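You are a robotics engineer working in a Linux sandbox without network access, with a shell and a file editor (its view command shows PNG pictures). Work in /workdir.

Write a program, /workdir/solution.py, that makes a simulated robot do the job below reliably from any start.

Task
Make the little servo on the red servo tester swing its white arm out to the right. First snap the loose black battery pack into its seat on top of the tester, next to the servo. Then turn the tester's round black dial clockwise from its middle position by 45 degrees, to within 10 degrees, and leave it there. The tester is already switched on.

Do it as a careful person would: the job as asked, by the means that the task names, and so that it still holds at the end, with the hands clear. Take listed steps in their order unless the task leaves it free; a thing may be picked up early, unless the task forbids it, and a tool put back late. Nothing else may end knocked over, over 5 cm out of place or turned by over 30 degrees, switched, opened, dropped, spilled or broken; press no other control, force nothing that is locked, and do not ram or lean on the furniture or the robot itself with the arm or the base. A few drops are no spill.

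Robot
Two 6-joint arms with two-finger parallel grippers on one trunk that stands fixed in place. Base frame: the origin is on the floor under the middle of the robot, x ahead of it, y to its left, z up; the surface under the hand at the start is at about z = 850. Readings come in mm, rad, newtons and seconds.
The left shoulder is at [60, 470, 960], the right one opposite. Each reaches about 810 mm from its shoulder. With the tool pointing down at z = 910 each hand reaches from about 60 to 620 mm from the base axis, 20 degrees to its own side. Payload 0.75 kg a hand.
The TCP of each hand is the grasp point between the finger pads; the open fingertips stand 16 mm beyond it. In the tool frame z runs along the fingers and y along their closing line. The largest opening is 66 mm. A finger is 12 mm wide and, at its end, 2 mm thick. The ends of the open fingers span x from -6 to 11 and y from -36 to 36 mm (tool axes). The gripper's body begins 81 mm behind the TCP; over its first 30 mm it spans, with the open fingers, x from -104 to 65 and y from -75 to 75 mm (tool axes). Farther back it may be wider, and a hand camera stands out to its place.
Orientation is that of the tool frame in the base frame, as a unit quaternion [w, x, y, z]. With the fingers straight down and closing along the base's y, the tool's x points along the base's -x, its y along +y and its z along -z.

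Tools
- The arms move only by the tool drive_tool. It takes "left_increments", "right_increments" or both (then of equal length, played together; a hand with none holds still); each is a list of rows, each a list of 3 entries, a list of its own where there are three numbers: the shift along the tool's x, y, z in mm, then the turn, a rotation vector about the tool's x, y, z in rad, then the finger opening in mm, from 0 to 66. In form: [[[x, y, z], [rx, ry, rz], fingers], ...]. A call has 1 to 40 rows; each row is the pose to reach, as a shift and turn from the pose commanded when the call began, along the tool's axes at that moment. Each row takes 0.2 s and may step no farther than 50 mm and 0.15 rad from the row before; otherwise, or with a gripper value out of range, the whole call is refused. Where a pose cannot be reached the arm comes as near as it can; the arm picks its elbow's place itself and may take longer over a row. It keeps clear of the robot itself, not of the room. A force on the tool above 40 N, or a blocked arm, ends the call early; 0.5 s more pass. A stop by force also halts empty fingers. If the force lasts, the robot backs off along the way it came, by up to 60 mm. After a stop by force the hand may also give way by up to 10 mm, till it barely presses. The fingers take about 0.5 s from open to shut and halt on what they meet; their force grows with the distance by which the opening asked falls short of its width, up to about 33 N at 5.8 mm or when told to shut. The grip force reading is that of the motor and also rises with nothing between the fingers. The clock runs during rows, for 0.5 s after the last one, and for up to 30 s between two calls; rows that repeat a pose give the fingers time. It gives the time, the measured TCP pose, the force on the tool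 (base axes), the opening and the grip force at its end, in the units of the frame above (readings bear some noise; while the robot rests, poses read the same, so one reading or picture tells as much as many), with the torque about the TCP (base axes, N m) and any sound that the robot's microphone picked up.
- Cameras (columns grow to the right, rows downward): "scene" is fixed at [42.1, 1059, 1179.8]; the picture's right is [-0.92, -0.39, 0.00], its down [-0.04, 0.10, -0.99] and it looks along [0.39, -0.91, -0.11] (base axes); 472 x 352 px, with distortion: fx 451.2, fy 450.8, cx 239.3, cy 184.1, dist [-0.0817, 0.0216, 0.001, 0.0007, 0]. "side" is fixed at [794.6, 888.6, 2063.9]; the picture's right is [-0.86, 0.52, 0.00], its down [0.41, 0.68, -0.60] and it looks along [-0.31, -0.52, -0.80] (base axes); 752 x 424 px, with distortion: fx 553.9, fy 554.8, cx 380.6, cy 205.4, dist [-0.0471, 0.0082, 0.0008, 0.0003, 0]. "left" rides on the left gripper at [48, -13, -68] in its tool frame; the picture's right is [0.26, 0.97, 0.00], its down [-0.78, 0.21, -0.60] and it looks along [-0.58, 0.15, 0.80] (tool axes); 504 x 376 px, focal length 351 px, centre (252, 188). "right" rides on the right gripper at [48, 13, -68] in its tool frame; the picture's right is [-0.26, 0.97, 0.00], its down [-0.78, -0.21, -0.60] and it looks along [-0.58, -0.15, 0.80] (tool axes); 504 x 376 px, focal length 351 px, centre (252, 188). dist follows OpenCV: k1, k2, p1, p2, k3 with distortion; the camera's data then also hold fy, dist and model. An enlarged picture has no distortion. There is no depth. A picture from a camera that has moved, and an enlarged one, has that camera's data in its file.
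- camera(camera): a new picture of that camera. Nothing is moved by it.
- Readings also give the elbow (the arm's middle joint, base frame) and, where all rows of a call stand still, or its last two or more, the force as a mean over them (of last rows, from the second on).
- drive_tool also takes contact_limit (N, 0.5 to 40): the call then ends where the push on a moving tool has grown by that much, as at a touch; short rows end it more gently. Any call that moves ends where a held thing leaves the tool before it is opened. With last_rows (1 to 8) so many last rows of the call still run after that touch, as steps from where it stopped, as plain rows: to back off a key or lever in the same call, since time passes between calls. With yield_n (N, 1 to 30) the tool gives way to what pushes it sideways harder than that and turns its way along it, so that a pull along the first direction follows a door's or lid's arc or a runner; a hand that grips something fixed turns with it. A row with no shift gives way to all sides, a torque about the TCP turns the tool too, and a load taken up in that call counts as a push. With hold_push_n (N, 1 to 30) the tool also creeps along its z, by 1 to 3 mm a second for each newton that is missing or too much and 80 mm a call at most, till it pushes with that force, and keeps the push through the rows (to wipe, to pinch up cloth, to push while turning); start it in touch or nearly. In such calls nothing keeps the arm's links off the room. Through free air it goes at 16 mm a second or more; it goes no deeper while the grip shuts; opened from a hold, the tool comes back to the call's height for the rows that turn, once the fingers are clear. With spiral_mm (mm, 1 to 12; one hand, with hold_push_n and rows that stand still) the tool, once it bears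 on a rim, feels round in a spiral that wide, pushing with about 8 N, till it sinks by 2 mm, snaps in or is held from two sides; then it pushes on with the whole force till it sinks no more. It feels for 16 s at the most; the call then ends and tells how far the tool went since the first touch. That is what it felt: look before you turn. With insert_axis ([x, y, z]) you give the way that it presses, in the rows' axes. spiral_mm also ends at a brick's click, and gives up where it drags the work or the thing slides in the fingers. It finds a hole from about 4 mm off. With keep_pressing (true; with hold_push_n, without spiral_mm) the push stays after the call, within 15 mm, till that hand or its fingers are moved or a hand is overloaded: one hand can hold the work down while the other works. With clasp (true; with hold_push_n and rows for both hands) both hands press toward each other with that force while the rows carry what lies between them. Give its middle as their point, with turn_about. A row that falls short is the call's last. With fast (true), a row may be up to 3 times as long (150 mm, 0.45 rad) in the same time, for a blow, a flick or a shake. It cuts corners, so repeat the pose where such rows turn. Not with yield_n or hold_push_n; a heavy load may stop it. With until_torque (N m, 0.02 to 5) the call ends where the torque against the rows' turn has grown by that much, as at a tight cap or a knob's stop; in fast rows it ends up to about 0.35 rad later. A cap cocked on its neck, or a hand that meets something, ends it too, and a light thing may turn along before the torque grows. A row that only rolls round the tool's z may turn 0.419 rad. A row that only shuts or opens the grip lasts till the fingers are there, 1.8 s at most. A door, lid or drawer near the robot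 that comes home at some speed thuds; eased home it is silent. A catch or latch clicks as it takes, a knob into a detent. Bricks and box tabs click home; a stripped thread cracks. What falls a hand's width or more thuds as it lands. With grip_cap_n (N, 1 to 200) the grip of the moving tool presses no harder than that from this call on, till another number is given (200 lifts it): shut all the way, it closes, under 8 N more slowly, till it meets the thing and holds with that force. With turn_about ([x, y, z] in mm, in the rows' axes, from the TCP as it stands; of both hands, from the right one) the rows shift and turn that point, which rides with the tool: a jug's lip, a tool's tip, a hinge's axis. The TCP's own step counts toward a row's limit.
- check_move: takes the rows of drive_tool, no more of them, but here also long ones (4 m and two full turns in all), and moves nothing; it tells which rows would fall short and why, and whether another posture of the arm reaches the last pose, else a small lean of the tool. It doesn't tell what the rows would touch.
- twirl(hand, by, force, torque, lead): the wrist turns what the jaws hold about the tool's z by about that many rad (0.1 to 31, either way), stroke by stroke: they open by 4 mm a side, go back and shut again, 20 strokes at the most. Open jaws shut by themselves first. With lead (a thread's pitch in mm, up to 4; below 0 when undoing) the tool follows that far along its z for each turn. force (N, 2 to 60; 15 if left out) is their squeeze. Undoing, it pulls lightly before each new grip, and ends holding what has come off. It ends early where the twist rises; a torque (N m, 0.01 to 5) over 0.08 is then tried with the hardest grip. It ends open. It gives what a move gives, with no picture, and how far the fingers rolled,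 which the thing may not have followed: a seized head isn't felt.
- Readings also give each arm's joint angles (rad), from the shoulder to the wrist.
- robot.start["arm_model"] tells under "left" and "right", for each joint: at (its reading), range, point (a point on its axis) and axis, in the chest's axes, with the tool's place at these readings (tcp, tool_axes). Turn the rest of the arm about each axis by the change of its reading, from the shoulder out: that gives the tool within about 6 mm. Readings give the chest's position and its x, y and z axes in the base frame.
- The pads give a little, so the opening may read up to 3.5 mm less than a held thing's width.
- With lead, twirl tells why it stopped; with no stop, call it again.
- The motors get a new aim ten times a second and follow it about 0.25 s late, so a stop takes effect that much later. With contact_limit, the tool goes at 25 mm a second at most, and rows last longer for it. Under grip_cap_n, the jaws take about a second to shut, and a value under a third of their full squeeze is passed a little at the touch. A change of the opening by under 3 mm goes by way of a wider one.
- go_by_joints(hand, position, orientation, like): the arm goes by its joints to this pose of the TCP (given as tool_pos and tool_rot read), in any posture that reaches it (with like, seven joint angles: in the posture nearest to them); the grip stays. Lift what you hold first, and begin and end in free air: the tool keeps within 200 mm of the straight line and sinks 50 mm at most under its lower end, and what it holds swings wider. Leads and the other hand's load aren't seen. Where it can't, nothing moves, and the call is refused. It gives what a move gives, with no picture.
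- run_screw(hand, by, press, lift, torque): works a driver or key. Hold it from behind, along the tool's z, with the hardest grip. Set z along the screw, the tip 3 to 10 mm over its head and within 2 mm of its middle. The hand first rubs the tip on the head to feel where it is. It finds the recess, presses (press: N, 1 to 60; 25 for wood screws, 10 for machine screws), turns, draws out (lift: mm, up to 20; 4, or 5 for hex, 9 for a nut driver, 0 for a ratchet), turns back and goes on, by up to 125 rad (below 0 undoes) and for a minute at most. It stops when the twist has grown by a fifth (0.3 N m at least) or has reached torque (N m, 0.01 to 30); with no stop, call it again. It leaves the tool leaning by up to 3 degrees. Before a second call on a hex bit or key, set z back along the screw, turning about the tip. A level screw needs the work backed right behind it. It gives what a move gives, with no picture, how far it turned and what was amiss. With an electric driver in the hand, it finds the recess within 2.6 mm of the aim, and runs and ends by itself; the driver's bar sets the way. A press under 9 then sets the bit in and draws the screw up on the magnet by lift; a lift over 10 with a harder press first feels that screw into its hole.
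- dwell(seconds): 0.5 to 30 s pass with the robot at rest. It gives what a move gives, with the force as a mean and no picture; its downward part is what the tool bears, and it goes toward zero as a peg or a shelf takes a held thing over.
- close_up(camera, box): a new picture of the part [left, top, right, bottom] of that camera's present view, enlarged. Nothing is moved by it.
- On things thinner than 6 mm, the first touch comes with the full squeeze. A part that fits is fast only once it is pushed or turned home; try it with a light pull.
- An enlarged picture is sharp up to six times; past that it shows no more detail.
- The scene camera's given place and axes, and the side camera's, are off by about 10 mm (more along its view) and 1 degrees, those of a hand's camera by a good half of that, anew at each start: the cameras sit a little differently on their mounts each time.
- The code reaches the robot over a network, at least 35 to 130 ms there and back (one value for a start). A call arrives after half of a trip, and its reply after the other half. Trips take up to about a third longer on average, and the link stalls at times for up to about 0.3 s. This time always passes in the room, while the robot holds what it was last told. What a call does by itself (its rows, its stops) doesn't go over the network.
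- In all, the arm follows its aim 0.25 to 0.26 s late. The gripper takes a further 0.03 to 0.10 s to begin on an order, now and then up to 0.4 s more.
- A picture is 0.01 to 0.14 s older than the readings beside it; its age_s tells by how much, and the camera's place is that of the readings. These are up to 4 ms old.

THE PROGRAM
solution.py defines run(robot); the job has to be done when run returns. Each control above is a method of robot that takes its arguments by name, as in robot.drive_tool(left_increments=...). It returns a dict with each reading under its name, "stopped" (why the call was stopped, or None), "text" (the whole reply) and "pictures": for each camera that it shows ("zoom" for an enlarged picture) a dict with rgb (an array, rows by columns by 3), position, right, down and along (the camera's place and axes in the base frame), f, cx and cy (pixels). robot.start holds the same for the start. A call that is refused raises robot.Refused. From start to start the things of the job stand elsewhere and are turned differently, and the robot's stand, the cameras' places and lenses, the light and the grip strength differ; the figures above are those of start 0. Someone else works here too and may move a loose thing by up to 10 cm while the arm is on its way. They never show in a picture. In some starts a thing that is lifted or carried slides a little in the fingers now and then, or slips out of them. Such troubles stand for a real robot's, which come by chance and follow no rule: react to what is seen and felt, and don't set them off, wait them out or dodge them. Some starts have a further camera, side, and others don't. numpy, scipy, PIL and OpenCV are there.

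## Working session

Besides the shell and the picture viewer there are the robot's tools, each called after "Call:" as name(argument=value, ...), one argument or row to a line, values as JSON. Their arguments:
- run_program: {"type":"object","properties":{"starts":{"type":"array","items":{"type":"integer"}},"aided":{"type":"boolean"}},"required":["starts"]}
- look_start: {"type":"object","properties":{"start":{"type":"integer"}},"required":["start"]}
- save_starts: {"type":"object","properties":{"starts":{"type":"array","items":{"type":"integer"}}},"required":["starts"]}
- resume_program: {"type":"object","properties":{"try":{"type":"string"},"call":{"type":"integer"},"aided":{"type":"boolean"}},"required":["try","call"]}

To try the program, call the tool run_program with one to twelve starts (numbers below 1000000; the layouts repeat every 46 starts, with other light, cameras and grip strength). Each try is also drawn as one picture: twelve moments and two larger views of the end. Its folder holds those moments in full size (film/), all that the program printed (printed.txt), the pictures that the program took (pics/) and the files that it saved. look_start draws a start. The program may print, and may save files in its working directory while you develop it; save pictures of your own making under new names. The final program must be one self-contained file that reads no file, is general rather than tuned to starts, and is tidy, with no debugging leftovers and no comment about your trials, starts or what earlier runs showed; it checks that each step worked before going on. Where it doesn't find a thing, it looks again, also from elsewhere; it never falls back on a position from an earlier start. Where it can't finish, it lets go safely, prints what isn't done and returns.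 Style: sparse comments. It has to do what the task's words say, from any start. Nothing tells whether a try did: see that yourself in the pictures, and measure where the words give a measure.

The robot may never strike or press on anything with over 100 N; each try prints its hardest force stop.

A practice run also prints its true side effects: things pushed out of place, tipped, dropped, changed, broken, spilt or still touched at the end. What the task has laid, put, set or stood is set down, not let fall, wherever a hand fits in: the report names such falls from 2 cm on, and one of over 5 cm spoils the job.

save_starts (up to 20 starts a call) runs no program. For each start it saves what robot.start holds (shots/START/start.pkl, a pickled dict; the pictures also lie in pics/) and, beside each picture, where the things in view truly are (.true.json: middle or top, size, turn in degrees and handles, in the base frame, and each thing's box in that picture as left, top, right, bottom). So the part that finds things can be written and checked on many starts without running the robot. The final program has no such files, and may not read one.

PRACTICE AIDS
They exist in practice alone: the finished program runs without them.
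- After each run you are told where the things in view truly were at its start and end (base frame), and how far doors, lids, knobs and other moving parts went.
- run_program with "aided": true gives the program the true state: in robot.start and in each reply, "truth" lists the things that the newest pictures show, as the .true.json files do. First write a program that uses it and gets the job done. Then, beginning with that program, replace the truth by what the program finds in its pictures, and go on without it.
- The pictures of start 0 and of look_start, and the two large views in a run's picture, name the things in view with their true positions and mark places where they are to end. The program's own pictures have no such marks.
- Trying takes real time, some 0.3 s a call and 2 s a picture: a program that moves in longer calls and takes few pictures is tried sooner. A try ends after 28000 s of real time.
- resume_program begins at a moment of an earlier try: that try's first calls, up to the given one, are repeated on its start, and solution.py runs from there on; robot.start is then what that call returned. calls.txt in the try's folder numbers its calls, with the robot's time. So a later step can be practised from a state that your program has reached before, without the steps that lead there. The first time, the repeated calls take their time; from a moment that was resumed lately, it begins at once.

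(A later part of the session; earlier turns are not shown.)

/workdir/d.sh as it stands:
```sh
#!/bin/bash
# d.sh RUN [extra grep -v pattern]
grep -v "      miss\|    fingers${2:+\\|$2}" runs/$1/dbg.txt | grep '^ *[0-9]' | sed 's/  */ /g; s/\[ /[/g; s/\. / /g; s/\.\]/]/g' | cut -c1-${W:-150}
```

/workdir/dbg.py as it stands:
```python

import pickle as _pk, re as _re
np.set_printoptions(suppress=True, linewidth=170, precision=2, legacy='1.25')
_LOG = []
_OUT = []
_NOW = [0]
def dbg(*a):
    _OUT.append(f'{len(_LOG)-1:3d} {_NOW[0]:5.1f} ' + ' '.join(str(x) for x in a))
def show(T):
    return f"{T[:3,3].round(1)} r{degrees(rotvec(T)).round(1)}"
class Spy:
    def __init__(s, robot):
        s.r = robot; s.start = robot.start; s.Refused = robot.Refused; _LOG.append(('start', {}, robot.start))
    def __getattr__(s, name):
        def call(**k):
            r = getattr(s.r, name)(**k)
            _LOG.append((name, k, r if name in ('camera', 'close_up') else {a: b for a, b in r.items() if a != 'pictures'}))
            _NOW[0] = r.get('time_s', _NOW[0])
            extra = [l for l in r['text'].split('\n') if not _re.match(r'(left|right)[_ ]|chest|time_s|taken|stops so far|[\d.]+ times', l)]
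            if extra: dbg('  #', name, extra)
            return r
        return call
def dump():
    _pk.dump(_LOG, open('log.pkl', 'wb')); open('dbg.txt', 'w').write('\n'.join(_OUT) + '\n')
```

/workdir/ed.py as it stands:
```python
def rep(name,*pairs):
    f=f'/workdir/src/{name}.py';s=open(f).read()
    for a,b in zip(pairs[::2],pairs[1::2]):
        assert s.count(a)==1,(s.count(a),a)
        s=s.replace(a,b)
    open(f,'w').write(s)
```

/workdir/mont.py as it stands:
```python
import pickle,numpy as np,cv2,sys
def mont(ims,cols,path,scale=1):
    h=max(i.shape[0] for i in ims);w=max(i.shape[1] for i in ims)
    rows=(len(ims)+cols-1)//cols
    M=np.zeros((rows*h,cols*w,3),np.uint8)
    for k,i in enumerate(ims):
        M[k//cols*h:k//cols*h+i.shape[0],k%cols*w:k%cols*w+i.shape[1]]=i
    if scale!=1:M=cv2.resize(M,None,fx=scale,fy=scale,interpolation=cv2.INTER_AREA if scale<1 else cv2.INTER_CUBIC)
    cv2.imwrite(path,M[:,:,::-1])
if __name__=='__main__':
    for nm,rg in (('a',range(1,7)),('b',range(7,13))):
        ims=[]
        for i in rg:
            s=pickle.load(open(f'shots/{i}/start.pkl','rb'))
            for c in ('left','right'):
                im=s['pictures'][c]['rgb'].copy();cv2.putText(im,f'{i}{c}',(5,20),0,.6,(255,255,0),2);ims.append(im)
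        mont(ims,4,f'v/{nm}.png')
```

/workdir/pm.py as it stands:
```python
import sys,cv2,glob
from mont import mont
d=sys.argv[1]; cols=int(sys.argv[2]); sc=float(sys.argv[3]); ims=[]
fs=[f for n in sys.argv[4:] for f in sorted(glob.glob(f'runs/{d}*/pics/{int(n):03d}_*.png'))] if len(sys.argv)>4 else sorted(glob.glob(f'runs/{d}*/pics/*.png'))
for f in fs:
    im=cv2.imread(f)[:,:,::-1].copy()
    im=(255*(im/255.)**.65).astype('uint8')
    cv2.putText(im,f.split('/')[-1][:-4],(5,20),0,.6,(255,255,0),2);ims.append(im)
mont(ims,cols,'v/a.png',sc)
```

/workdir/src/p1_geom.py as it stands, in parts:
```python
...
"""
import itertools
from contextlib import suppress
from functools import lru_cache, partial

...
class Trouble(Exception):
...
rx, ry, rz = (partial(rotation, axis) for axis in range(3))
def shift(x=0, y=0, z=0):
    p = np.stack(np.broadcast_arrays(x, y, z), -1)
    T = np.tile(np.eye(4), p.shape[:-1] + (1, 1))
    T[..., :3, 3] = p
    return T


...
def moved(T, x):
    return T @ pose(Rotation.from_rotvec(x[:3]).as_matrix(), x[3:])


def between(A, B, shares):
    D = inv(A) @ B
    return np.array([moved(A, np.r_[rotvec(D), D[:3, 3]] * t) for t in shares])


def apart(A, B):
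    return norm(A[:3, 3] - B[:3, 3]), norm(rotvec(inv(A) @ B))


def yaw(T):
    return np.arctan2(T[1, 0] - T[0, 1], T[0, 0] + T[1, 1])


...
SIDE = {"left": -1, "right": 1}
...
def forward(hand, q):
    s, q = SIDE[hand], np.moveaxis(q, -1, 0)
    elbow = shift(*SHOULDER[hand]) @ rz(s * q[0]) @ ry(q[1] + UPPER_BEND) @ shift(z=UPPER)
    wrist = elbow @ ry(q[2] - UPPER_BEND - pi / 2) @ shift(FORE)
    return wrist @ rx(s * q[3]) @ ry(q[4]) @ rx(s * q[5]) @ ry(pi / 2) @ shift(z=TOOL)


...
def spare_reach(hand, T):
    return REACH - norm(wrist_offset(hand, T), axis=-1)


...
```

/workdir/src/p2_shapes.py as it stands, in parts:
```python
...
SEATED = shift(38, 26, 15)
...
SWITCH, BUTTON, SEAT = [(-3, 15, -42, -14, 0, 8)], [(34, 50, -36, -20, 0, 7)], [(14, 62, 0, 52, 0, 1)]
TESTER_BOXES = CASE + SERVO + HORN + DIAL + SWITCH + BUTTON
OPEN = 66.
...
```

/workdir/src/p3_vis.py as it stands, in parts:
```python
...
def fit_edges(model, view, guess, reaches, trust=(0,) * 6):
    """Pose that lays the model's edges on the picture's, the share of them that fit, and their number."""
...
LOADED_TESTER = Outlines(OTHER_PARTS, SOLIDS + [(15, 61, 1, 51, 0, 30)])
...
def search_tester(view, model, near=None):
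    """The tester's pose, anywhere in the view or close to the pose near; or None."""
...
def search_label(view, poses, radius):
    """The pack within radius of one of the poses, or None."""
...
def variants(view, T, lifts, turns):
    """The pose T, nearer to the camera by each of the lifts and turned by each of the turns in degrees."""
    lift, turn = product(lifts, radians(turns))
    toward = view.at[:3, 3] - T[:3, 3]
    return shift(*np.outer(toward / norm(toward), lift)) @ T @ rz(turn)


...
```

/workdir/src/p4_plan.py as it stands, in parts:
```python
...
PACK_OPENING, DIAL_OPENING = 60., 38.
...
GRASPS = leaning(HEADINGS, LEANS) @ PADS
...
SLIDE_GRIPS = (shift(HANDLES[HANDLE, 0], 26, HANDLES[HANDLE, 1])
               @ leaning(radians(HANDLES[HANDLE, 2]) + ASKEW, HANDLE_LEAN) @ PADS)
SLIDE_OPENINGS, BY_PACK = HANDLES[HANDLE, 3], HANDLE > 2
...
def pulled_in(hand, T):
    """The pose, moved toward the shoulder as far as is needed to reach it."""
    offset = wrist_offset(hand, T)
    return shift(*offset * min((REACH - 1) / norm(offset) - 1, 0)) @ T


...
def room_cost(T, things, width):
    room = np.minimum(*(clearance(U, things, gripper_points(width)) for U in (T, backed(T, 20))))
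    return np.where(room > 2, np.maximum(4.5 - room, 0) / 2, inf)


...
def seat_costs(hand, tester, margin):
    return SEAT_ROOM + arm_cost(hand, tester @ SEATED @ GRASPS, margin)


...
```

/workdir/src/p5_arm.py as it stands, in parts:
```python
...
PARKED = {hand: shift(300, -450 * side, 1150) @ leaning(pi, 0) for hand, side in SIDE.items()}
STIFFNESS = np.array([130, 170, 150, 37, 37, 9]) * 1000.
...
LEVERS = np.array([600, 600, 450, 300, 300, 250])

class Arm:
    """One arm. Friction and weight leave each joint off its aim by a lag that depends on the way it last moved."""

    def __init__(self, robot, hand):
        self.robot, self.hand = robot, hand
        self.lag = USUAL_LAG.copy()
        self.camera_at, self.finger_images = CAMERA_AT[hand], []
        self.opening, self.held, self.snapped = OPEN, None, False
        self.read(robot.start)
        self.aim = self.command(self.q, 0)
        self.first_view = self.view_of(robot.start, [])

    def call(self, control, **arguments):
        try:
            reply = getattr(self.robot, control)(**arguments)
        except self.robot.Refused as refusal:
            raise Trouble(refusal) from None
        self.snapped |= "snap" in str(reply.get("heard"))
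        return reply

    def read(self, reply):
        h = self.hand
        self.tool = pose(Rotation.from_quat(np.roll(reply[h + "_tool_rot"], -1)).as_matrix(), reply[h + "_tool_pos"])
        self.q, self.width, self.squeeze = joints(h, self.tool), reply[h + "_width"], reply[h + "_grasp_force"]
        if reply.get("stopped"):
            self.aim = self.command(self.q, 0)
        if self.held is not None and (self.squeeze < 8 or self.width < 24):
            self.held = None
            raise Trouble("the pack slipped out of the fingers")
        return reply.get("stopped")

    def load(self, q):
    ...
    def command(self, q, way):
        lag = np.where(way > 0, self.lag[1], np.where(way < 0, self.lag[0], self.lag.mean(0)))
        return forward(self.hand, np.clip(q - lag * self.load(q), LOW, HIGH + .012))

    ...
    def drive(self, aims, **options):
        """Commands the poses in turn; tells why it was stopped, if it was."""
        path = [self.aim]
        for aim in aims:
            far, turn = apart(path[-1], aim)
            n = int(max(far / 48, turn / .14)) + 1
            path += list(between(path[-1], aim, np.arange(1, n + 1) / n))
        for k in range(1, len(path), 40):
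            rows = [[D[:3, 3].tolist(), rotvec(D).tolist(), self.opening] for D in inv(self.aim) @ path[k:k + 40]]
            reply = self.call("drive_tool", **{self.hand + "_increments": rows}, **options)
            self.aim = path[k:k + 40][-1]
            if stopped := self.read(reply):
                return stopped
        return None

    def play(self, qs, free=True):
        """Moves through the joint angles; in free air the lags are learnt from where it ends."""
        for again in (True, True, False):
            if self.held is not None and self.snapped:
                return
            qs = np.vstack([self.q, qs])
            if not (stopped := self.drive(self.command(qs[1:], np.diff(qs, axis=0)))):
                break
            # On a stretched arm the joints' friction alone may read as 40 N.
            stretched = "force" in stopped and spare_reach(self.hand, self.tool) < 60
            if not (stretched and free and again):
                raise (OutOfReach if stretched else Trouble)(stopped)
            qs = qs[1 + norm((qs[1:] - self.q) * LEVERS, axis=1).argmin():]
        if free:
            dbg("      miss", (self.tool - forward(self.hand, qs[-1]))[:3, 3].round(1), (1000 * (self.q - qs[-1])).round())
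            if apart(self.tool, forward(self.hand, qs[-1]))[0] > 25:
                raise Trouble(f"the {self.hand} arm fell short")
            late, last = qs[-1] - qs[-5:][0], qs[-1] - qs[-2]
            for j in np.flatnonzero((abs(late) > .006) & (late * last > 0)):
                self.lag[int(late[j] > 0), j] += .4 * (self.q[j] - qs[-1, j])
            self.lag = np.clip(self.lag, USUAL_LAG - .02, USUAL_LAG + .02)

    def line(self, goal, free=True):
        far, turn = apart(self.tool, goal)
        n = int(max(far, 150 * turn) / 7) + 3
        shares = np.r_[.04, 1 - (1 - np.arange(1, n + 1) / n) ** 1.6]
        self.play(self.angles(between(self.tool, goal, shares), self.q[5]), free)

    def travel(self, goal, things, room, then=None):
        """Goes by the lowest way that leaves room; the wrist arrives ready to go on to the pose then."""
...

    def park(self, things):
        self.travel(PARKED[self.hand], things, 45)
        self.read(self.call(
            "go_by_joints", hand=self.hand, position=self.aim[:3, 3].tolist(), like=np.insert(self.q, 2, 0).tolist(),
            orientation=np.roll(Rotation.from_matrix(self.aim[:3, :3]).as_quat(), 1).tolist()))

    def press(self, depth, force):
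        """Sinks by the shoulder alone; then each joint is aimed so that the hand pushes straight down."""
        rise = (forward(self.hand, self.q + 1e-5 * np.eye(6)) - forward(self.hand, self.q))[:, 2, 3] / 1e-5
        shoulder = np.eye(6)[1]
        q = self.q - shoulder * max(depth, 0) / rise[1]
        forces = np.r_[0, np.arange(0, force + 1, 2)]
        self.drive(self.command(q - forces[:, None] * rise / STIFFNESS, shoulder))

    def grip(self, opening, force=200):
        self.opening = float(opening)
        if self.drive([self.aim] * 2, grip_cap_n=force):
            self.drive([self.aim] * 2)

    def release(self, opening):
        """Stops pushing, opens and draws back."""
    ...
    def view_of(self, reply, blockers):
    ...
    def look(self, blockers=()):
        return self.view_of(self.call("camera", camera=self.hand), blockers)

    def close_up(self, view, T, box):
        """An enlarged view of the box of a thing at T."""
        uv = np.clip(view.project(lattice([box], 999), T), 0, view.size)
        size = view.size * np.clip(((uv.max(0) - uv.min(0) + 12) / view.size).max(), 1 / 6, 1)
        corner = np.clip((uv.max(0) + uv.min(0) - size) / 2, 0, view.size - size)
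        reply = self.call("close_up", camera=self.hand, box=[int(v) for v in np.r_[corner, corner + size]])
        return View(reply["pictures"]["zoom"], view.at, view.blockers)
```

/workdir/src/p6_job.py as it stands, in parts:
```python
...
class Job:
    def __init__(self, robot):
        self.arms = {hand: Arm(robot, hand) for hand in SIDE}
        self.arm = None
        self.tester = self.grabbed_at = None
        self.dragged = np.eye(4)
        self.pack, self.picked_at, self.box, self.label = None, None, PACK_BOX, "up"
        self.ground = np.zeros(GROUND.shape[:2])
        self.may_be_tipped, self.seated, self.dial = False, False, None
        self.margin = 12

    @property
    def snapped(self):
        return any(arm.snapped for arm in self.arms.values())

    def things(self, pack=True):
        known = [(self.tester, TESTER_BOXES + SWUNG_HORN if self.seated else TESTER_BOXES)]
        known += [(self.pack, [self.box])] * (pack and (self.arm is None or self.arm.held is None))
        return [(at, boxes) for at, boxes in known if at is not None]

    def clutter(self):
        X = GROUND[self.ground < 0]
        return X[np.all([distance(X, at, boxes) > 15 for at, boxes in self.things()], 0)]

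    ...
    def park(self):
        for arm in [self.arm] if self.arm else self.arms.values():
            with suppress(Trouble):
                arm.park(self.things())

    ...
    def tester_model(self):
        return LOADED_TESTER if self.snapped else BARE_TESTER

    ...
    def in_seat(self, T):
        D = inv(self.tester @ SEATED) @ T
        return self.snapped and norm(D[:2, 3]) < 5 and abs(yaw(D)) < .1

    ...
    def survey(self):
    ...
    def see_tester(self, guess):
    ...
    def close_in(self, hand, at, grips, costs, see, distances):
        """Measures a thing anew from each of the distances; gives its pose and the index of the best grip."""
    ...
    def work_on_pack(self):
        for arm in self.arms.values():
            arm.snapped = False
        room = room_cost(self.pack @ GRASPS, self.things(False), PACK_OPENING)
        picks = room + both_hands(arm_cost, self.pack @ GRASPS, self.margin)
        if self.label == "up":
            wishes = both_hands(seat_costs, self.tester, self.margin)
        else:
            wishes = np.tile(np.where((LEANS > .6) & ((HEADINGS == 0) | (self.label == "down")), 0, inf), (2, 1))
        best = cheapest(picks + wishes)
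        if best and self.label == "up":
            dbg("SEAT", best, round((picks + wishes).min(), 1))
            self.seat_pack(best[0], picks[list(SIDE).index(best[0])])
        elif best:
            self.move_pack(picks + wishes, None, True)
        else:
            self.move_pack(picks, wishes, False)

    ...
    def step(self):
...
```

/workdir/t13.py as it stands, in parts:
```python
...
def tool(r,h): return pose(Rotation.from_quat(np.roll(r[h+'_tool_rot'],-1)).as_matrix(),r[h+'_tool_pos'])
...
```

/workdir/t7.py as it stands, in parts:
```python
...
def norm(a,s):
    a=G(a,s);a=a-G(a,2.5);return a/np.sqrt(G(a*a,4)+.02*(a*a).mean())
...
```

```bash
cd /workdir && cat ed.py build.py && cp -r src old/src_019 && python3 - <<'E'
from ed import rep
rep('p5_arm','''class Arm:
    """One arm. Friction and weight leave each joint off its aim by a lag that depends on the way it last moved."""

    def __init__(self, robot, hand):
        self.robot, self.hand = robot, hand
''','''class Link:
    """Calls the robot's controls and listens for the pack snapping in or popping out."""

    def __init__(self, robot):
        self.robot, self.snapped = robot, False

    def call(self, control, **arguments):
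        try:
            reply = getattr(self.robot, control)(**arguments)
        except self.robot.Refused as refusal:
            raise Trouble(refusal) from None
        for sound in re.findall("snap|pop", str(reply.get("heard"))):
            self.snapped = sound == "snap"
        return reply


class Arm:
    """One arm. Friction and weight leave each joint off its aim by a lag that depends on the way it last moved."""

    def __init__(self, link, hand):
        self.link, self.hand = link, hand
''','''        self.opening, self.held, self.snapped = OPEN, None, False
        self.read(robot.start)
        self.aim = self.command(self.q, 0)
        self.first_view = self.view_of(robot.start, [])

    def call(self, control, **arguments):
        try:
            reply = getattr(self.robot, control)(**arguments)
        except self.robot.Refused as refusal:
            raise Trouble(refusal) from None
        self.snapped |= "snap" in str(reply.get("heard"))
        return reply
''','''        self.opening, self.held = OPEN, None
        self.read(link.robot.start)
        self.first_view = self.view_of(link.robot.start, [])
        self.aim_anew()
''','''        if reply.get("stopped"):
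            self.aim = self.command(self.q, 0)
        if self.held is not None and (self.squeeze < 8 or self.width < 24):
            self.held = None
            raise Trouble("the pack slipped out of the fingers")
        return reply.get("stopped")
''','''
    def aim_anew(self):
        """Aims the arm at where it stands; the robot's own aim is unknown at first and after an overload."""
        self.aim = self.command(self.q, 0)
        with suppress(Trouble):
            self.read(self.link.call(
                "go_by_joints", hand=self.hand, position=self.aim[:3, 3].tolist(), like=np.insert(self.q, 2, 0).tolist(),
                orientation=np.roll(Rotation.from_matrix(self.aim[:3, :3]).as_quat(), 1).tolist()))
''','''            reply = self.call("drive_tool", **{self.hand + "_increments": rows}, **options)
            self.aim = path[k:k + 40][-1]
            if stopped := self.read(reply):
                return stopped
        return None
''','''            reply = self.link.call("drive_tool", **{self.hand + "_increments": rows}, **options)
            self.aim = path[k:k + 40][-1]
            self.read(reply)
            if stopped := reply.get("stopped"):
                self.aim_anew()
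            if self.held is not None and (self.squeeze < 8 or self.width < 24):
                self.held = None
                raise Trouble("the pack slipped out of the fingers")
            if stopped:
                return stopped
        return None
''','''            if self.held is not None and self.snapped:
                return
            qs = np.vstack([self.q, qs])
            if not (stopped := self.drive(self.command(qs[1:], np.diff(qs, axis=0)))):
                break
            # On a stretched arm the joints' friction alone may read as 40 N.
            stretched = "force" in stopped and spare_reach(self.hand, self.tool) < 60
            if not (stretched and free and again):
                raise (OutOfReach if stretched else Trouble)(stopped)
            qs = qs[1 + norm((qs[1:] - self.q) * LEVERS, axis=1).argmin():]
        if free:
            dbg("      miss", (self.tool - forward(self.hand, qs[-1]))[:3, 3].round(1), (1000 * (self.q - qs[-1])).round())
            if apart(self.tool, forward(self.hand, qs[-1]))[0] > 25:
                raise Trouble(f"the {self.hand} arm fell short")
''','''            if self.held is not None and self.link.snapped:
                return
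            qs = np.vstack([self.q, qs])
            if stopped := self.drive(self.command(qs[1:], np.diff(qs, axis=0))):
                # On a stretched arm the joints' friction alone may read as 40 N.
                stretched = "force" in stopped and spare_reach(self.hand, self.tool) < 60
                if not (stretched and free and again):
                    raise (OutOfReach if stretched else Trouble)(stopped)
                qs = qs[1 + norm((qs[1:] - self.q) * LEVERS, axis=1).argmin():]
            elif free and apart(self.tool, forward(self.hand, qs[-1]))[0] > 18:
                dbg("  SHORT", (self.tool - forward(self.hand, qs[-1]))[:3, 3].round(1), (1000 * (self.q - qs[-1])).round())
                self.aim_anew()
                if not again:
                    raise Trouble(f"the {self.hand} arm fell short")
                qs = np.linspace(self.q, qs[-1], 7)[1:]
            else:
                break
        if free:
            dbg("      miss", (self.tool - forward(self.hand, qs[-1]))[:3, 3].round(1), (1000 * (self.q - qs[-1])).round())
''','''    def park(self, things):
        self.travel(PARKED[self.hand], things, 45)
        self.read(self.call(
            "go_by_joints", hand=self.hand, position=self.aim[:3, 3].tolist(), like=np.insert(self.q, 2, 0).tolist(),
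            orientation=np.roll(Rotation.from_matrix(self.aim[:3, :3]).as_quat(), 1).tolist()))
''','''    def park(self, things):
        self.travel(PARKED[self.hand], things, 45)
        self.aim_anew()
''','''        """Sinks by the shoulder alone; then each joint is aimed so that the hand pushes straight down."""
''','''        """Sinks by the shoulder alone, aims each joint so that the hand pushes straight down, and eases off."""
''','''        forces = np.r_[0, np.arange(0, force + 1, 2)]
        self.drive(self.command(q - forces[:, None] * rise / STIFFNESS, shoulder))
''','''        forces = force * np.array([0, 0, .2, .4, .6, .8, 1, 1, 1, 1, .5, 0])
        self.drive([*self.command(q - forces[:, None] * rise / STIFFNESS, shoulder), self.command(q, 0)])
''','''self.view_of(self.call("camera"''','''self.view_of(self.link.call("camera"''','''reply = self.call("close_up"''','''reply = self.link.call("close_up"''')
rep('p1_geom','import itertools\n','import itertools\nimport re\n')
rep('p6_job','''        self.arms = {hand: Arm(robot, hand) for hand in SIDE}
''','''        self.link = Link(robot)
        self.arms = {hand: Arm(self.link, hand) for hand in SIDE}
''','''    @property
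    def snapped(self):
        return any(arm.snapped for arm in self.arms.values())

''','','''        for arm in self.arms.values():
            arm.snapped = False
''','''        self.link.snapped = False
''','norm(D[:2, 3]) < 5 and abs(yaw(D)) < .1','norm(D[:2, 3]) < 7 and abs(yaw(D)) < .2')
s=open('src/p6_job.py').read().replace('self.snapped','self.link.snapped').replace('arm.snapped','self.link.snapped');open('src/p6_job.py','w').write(s)
E
grep -n "snapped" src/p6_job.py
```

```text
def rep(name,*pairs):
    f=f'/workdir/src/{name}.py';s=open(f).read()
    for a,b in zip(pairs[::2],pairs[1::2]):
        assert s.count(a)==1,(s.count(a),a)
        s=s.replace(a,b)
    open(f,'w').write(s)
import sys,re
parts=[open(f'src/{n}.py').read() for n in ('p1_geom','p2_shapes','p3_vis','p4_plan','p5_arm','p6_job')]
code='\n'.join(parts)
if 'final' in sys.argv:
    code='\n'.join(l for l in code.split('\n') if not l.strip().startswith('dbg('))
else:
    code=code.replace('\ndef run(robot):','\ndef run_job(robot):')+open('dbg.py').read()+(open(sys.argv[1]).read() if len(sys.argv)>1 else '')+'''
def run(robot):
    try: run_job(Spy(robot))
    except Exception:
        import traceback; dbg(traceback.format_exc()); print('CRASH', traceback.format_exc()[-300:])
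    dump()
'''
open('solution.py','w').write(code)
77:        return LOADED_TESTER if self.link.snapped else BARE_TESTER
141:        return self.link.snapped and norm(D[:2, 3]) < 7 and abs(yaw(D)) < .2
170:        self.seated = self.link.snapped and self.check_seat(view)
314:            dbg("  peck", target.round(1), show(landed), "->", show(inv(tester @ SEATED) @ arm.tool @ arm.held), self.link.snapped)
315:            if self.link.snapped:
324:        self.link.snapped = False
409:        wants = [("the pack is not snapped into its seat", self.seated),
432:                if arm.held is not None and not self.link.snapped:
```

```bash
cd /workdir && cat > exp_twist.py <<'E'
def run_job(robot):
    job = Job(robot); job.park(); job.survey(); job.step(); job.survey()
    hand = job.arm.hand
    def grab():
        room = room_cost(job.tester @ SEATED @ GRASPS, [(job.tester, TESTER_BOXES)], PACK_OPENING)
        tester, k = job.close_in(hand, job.tester, SEATED @ GRASPS, lambda at: seat_costs(hand, at, 0), job.see_tester, (80, 30))
        arm = job.arm
        T = search_label(job.view, variants(job.view, tester @ SEATED, (0,), (-6, 0, 6)), 8)
        dbg('PACK ON SEAT', show(inv(tester @ SEATED) @ T))
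        arm.grip(PACK_OPENING); arm.line(tester @ SEATED @ GRASPS[k]); arm.grip(0, 20)
        return arm, tester
    def state(name, arm, tester):
        v = arm.look()
        P = search_label(v, arm.tool @ held, 8)
        v.blockers.append((arm.tool @ held, [(-23, 23, -25, 25, -16, 16)]))
        S, share, n = fit_edges(LOADED_TESTER, v, P @ inv(SEATED), (12, 9, 6, 4, 2, 2), (1e4, 1e4, 1e3, 1, 1, 1))
        dbg('STATE', name, 'pack in hand', show(inv(arm.tool @ held) @ P), 'pack on seat', show(inv(S @ SEATED) @ P), round(share, 2), 'z', arm.tool[2, 3], 'yaw', round(degrees(yaw(S)), 1))
    for angle, down in ((12, 0), (-14, 12), (0, 0)):
        arm, tester = grab()
        held = inv(arm.tool) @ tester @ SEATED
        start = arm.tool
        state('gripped', arm, tester)
        arm.line(shift(z=25) @ start, False); state('lifted', arm, tester)
        arm.line(start, False); state('lowered', arm, tester)
        if angle:
            axis = tester @ SEATED
            arm.line(shift(z=-down) @ axis @ rz(radians(angle)) @ inv(axis) @ start, False); state('twisted', arm, tester)
        arm.release(PACK_OPENING)
        job.survey()
    job.park()
E
python3 build.py exp_twist.py
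```

```text
(no output)
```

Call:
run_program(
  starts=[3],
)

```text
start 3: the program ran to its end; ended at 141 s after 69 calls; force stops 0; side effects: none; picture: runs/020_start3/film.png
truly, at the start (base frame, mm): servo tester middle [485.0, -88.0, 884.0], turned 161.0 degrees; servo angle dial middle [529.0, -78.0, 889.0], turned to -0.0 degrees (shut -90.0, open 90.0); sweep button middle [454.0, -48.0, 883.0], slid to -0.0 (shut 0.0, open 3.0); servo tester switch middle [488.0, -60.0, 882.0], turned to 12.0 degrees (shut -12.0, open 12.0); servo horn middle [501.0, -129.0, 921.0], turned to -0.0 degrees (shut -92.0, open 92.0); jumper wire middle [506.0, 28.0, 852.0], turned 50.0 degrees; battery pack middle [450.0, -250.0, 865.0], turned -90.0 degrees; jumper wire middle [529.0, 151.0, 852.0], turned -55.0 degrees; practice board middle [570.0, 90.0, 858.0], turned -86.0 degrees; flux brush middle [538.0, 225.0, 866.0], turned -32.0 degrees; jumper wire middle [569.0, 179.0, 852.0], turned -15.0 degrees; alcohol dispenser dish middle [550.0, 300.0, 950.0], slid to -0.0 (shut 0.0, open 7.0); three-way terminal block middle [628.0, 115.0, 857.0], turned -62.0 degrees; alcohol dispenser middle [550.0, 300.0, 894.0], turned -90.0 degrees
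truly, at the end (base frame, mm): servo tester middle [478.0, -81.0, 884.0], turned 174.0 degrees; servo angle dial middle [518.0, -61.0, 889.0], turned to 0.0 degrees (shut -90.0, open 90.0); battery pack middle [437.0, -103.0, 896.0], turned 173.0 degrees; servo horn middle [502.0, -117.0, 921.0], turned to -0.0 degrees (shut -92.0, open 92.0); sweep button middle [439.0, -49.0, 883.0], slid to -0.0 (shut 0.0, open 3.0); servo tester switch middle [475.0, -52.0, 882.0], turned to 12.0 degrees (shut -12.0, open 12.0); jumper wire middle [506.0, 28.0, 852.0], turned 50.0 degrees; practice board middle [570.0, 90.0, 858.0], turned -86.0 degrees; jumper wire middle [529.0, 151.0, 852.0], turned -55.0 degrees; three-way terminal block middle [628.0, 115.0, 857.0], turned -62.0 degrees; jumper wire middle [569.0, 179.0, 852.0], turned -15.0 degrees; alcohol dispenser dish middle [550.0, 300.0, 950.0], slid to -0.0 (shut 0.0, open 7.0); vise crank middle [540.0, 533.0, 886.0], turned to 0.0 degrees (shut 0.0, open 3960.0); flux brush middle [538.0, 225.0, 866.0], turned -32.0 degrees; printed block middle [555.0, 422.0, 863.0], turned -66.0 degrees; alcohol dispenser middle [550.0, 300.0, 894.0], turned -90.0 degrees
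truly, parts that move: servo angle dial turns from -90 (shut) to 90 (open) degrees: -0 at the start, -0 to -0 on the way, 0 at the end; sweep button slides from 0 (shut) to 3 (open) mm: -0 at the start, -0 to -0 on the way, -0 at the end; servo tester switch turns from -12 (shut) to 12 (open) degrees: 12 at the start, 12 to 12 on the way, 12 at the end; servo horn turns from -92 (shut) to 92 (open) degrees: -0 at the start, -0 to -0 on the way, -0 at the end; alcohol dispenser dish slides from 0 (shut) to 7 (open) mm: -0 at the start, -0 to -0 on the way, -0 at the end; vise crank turns from 0 (shut) to 3960 (open) degrees: 0 at the start, 0 to 0 on the way, 0 at the end; vise jaw slides from 0 (shut) to 44 (open) mm: 0 at the start, 0 to 0 on the way, 0 at the end
CRASH ^^^^^^^^^^^^^^^^^^^^^^^^^^^^^^^^^^^^^^^^^^^^^^^^
  File "solution.py", line 1206, in close_in
    guess, at = at, see(at)
                    ~~~^^^^
  File "solution.py", line 1176, in see_tester
    raise Trouble("the tester is not where it was")
<run_path>.Trouble: the tester is not where it was
```

```bash
cd /workdir && ./d.sh 020_start3 "boxes\|label\|close" | cut -c1-190; python3 pm.py 020_start3 3 .6 2>/dev/null; ls runs/020_start3/pics | grep png | tr '\n' ' '
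```

```text
 8 24.1 tester [490.8 -110.3 880 ] r[-1.9 5.4 163.9] 0.87 327 [0.87, 0.07, 0.11, 0.06, 0.08]
 8 24.1 tester at [487.3 -92.5 880 ] r[0 -0 164]
 10 34.0 tester [440.3 -165.7 889.8] r[-9.1 -7 70.5] 0.2 51 [0.08, 0.03, 0.09, 0.09, 0.15]
 11 34.0 pack at [448.9 -261.3 865 ] r[0 0 -85.7] up
 11 34.0 SEAT ('right', 29) 0.1
 13 39.6 tester [487 -92.1 881.5] r[-0.7 4.3 165.2] 0.94 235 [0.94, 0.94, 0.94, 0.94]
 15 42.2 tester [487 -89.4 881.7] r[-0.5 3.9 165.4] 0.97 201 [0.97, 0.97, 0.97, 0.22]
 17 44.6 tester [486.9 -89.1 881.7] r[-0.4 4.3 165.3] 0.96 181 [0.96, 0.96, 0.96, 0.22]
 26 67.9 gripped 47.1 33.0 off [-0 0.3 0.7] r[-0.1 0.2 -0 ]
 28 69.7 held moved [-0.1 1 1.2] r[0 -1.3 0.1]
 31 80.4 held moved [0 -0.1 -0.1] r[-0.1 0.1 0 ]
 31 80.4 past the pack [-0.1 0.8 -0 ] r[0 -0 -0.1] 0.89 16
 34 87.5 # drive_tool ['heard: snap']
 34 87.5 peck [0 0] [-0.9 0.9 5.8] r[0.1 0.1 -0.5] -> [0.2 1 -0 ] r[0.8 -0.1 -0.2] True
 40 96.4 tester [484.7 -109.3 878.5] r[-0.7 5.6 164.8] 0.81 192 [0.81, 0.24, 0.18, 0.19, 0.1]
 40 96.4 tester at [484.8 -91.5 880 ] r[0 -0 164.9]
 41 96.4 in seat [1.2 0.7 -4.6] r[3.2 -2 -0.1]
 42 96.4 mark -3.0000000000000004 2.34
 42 96.4 dial -0.2
 44 101.0 tester [486 -92.9 881.9] r[-0.6 4.6 165.9] 0.94 113 [0.94, 0.94, 0.94, 0.94]
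 46 103.5 tester [486.1 -90.1 881.7] r[-1 3.3 165.9] 0.9 60 [0.9, 0.16, 0.07, 0.2]
 46 103.5 PACK ON SEAT [-0.9 0.3 0.1] r[2.6 1.5 -0.7]
 50 109.5 STATE gripped pack in hand [0 1 0.3] r[2.3 0.4 0.4] pack on seat [-0.6 1 -0.5] r[0.1 -0 -0.3] 1.0 z 902.8 yaw 166.6
 51 111.9 # drive_tool ['heard: pop']
 52 111.9 STATE lifted pack in hand [0 1 0.3] r[2.3 0.4 0.4] pack on seat [-0.1 -0.4 0.1] r[-0 -0 -0.6] 0.05 z 926.6 yaw 166.9
 53 114.3 # drive_tool ['heard: snap']
 54 114.3 STATE lowered pack in hand [0.1 1.1 0.3] r[2.4 0.3 0.3] pack on seat [-0.5 1 -0.6] r[0.1 -0 -0.4] 1.0 z 903.1 yaw 166.7
 56 117.1 STATE twisted pack in hand [0 1.2 0.3] r[2.5 0.8 0.1] pack on seat [-0.5 1.1 -0.5] r[0 0 -0.4] 0.95 z 902.1 yaw 178.1
 62 126.6 tester [477.7 -101.1 876.4] r[-0 5.8 177 ] 0.85 202 [0.85, 0.13, 0.19, 0.2, 0.1]
 62 126.6 tester at [478 -83.8 880 ] r[-0 0 177.1]
 63 126.6 in seat [0.9 0.8 -2.7] r[3.3 -1.2 -0.3]
 64 126.6 mark 1.0 2.33
 64 126.6 dial -0.1
 67 137.9 tester [476.4 -83 877.9] r[-1.9 2.5 179 ] 0.89 32 [0.89, 0.89, 0.89, 0.76]
 69 140.4 tester [486 -88.9 839.6] r[14.4 -9.8 176.6] 0.29 8 [0.29, 0.08, 0.06, 0.08]
 69 140.4 Traceback (most recent call last):
000_left.png 000_right.png 000_scene.png 000_side.png 011_right.png 014_right.png 015_zoom.png 018_right.png 020_right.png 022_right.png 028_right.png 031_right.png 037_right.png 041_right.png 053_right.png 054_zoom.png 055_zoom.png 057_right.png 060_right.png 065_right.png 067_right.png 069_right.png 072_right.png 079_right.png 080_zoom.png 081_zoom.png 085_right.png 087_right.png 
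```

```bash
cd /workdir && python3 - <<'E'
from ed import rep
rep('p6_job','''    def see_tester(self, guess):
        self.view = self.arm.look()
        if (T := search_tester(self.view, self.tester_model(), guess)) is None:
            raise Trouble("the tester is not where it was")
''','''    def see_tester(self, guess, by_pack=False):
        view = self.view = self.arm.look()
        T = search_tester(view, self.tester_model(), guess)
        if T is None and by_pack:
            T = search_label(view, variants(view, guess @ SEATED, (-15, 0, 15), (-10, 0, 10)), 25)
            T = None if T is None else T @ inv(SEATED)
        if T is None:
            raise Trouble("the tester is not where it was")
''','''                                  self.see_tester, (80, 30))
        arm = self.arm
        arm.grip(SLIDE_OPENINGS[k])
''','''                                  partial(self.see_tester, by_pack=self.seated), (80, 30))
        arm = self.arm
        arm.grip(SLIDE_OPENINGS[k])
''','''        arm.line(pulled_in(hand, shift(z=-1) @ end), free=False)
        dbg("  slid", show(inv(end) @ arm.tool))
        guess = arm.tool @ inv(SLIDE_GRIPS[k])
        if BY_PACK[k]:
            arm.press(0, 8)
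        arm.release(SLIDE_OPENINGS[k])
        self.see_tester(guess)
        dbg("  dragged", show(self.dragged))
''','''        stages = int(apart(arm.tool, end)[0] / 15) + 1 if BY_PACK[k] else 1
        for T in between(arm.tool, shift(z=-1) @ end, np.arange(1, stages + 1) / stages):
            if BY_PACK[k]:
                self.keep_seated()
            arm.line(pulled_in(hand, T), free=False)
        dbg("  slid", show(inv(end) @ arm.tool))
        guess = arm.tool @ inv(SLIDE_GRIPS[k])
        if BY_PACK[k]:
            self.keep_seated()
        arm.release(SLIDE_OPENINGS[k])
        self.see_tester(guess, self.seated)
        dbg("  dragged", show(self.dragged))

    def keep_seated(self):
        if not self.link.snapped:
            self.arm.press(3, 10)
        if not self.link.snapped:
            raise Trouble("the pack has come loose")
''')
E
python3 build.py && python3 -c "import solution"
```

```text
(no output)
```

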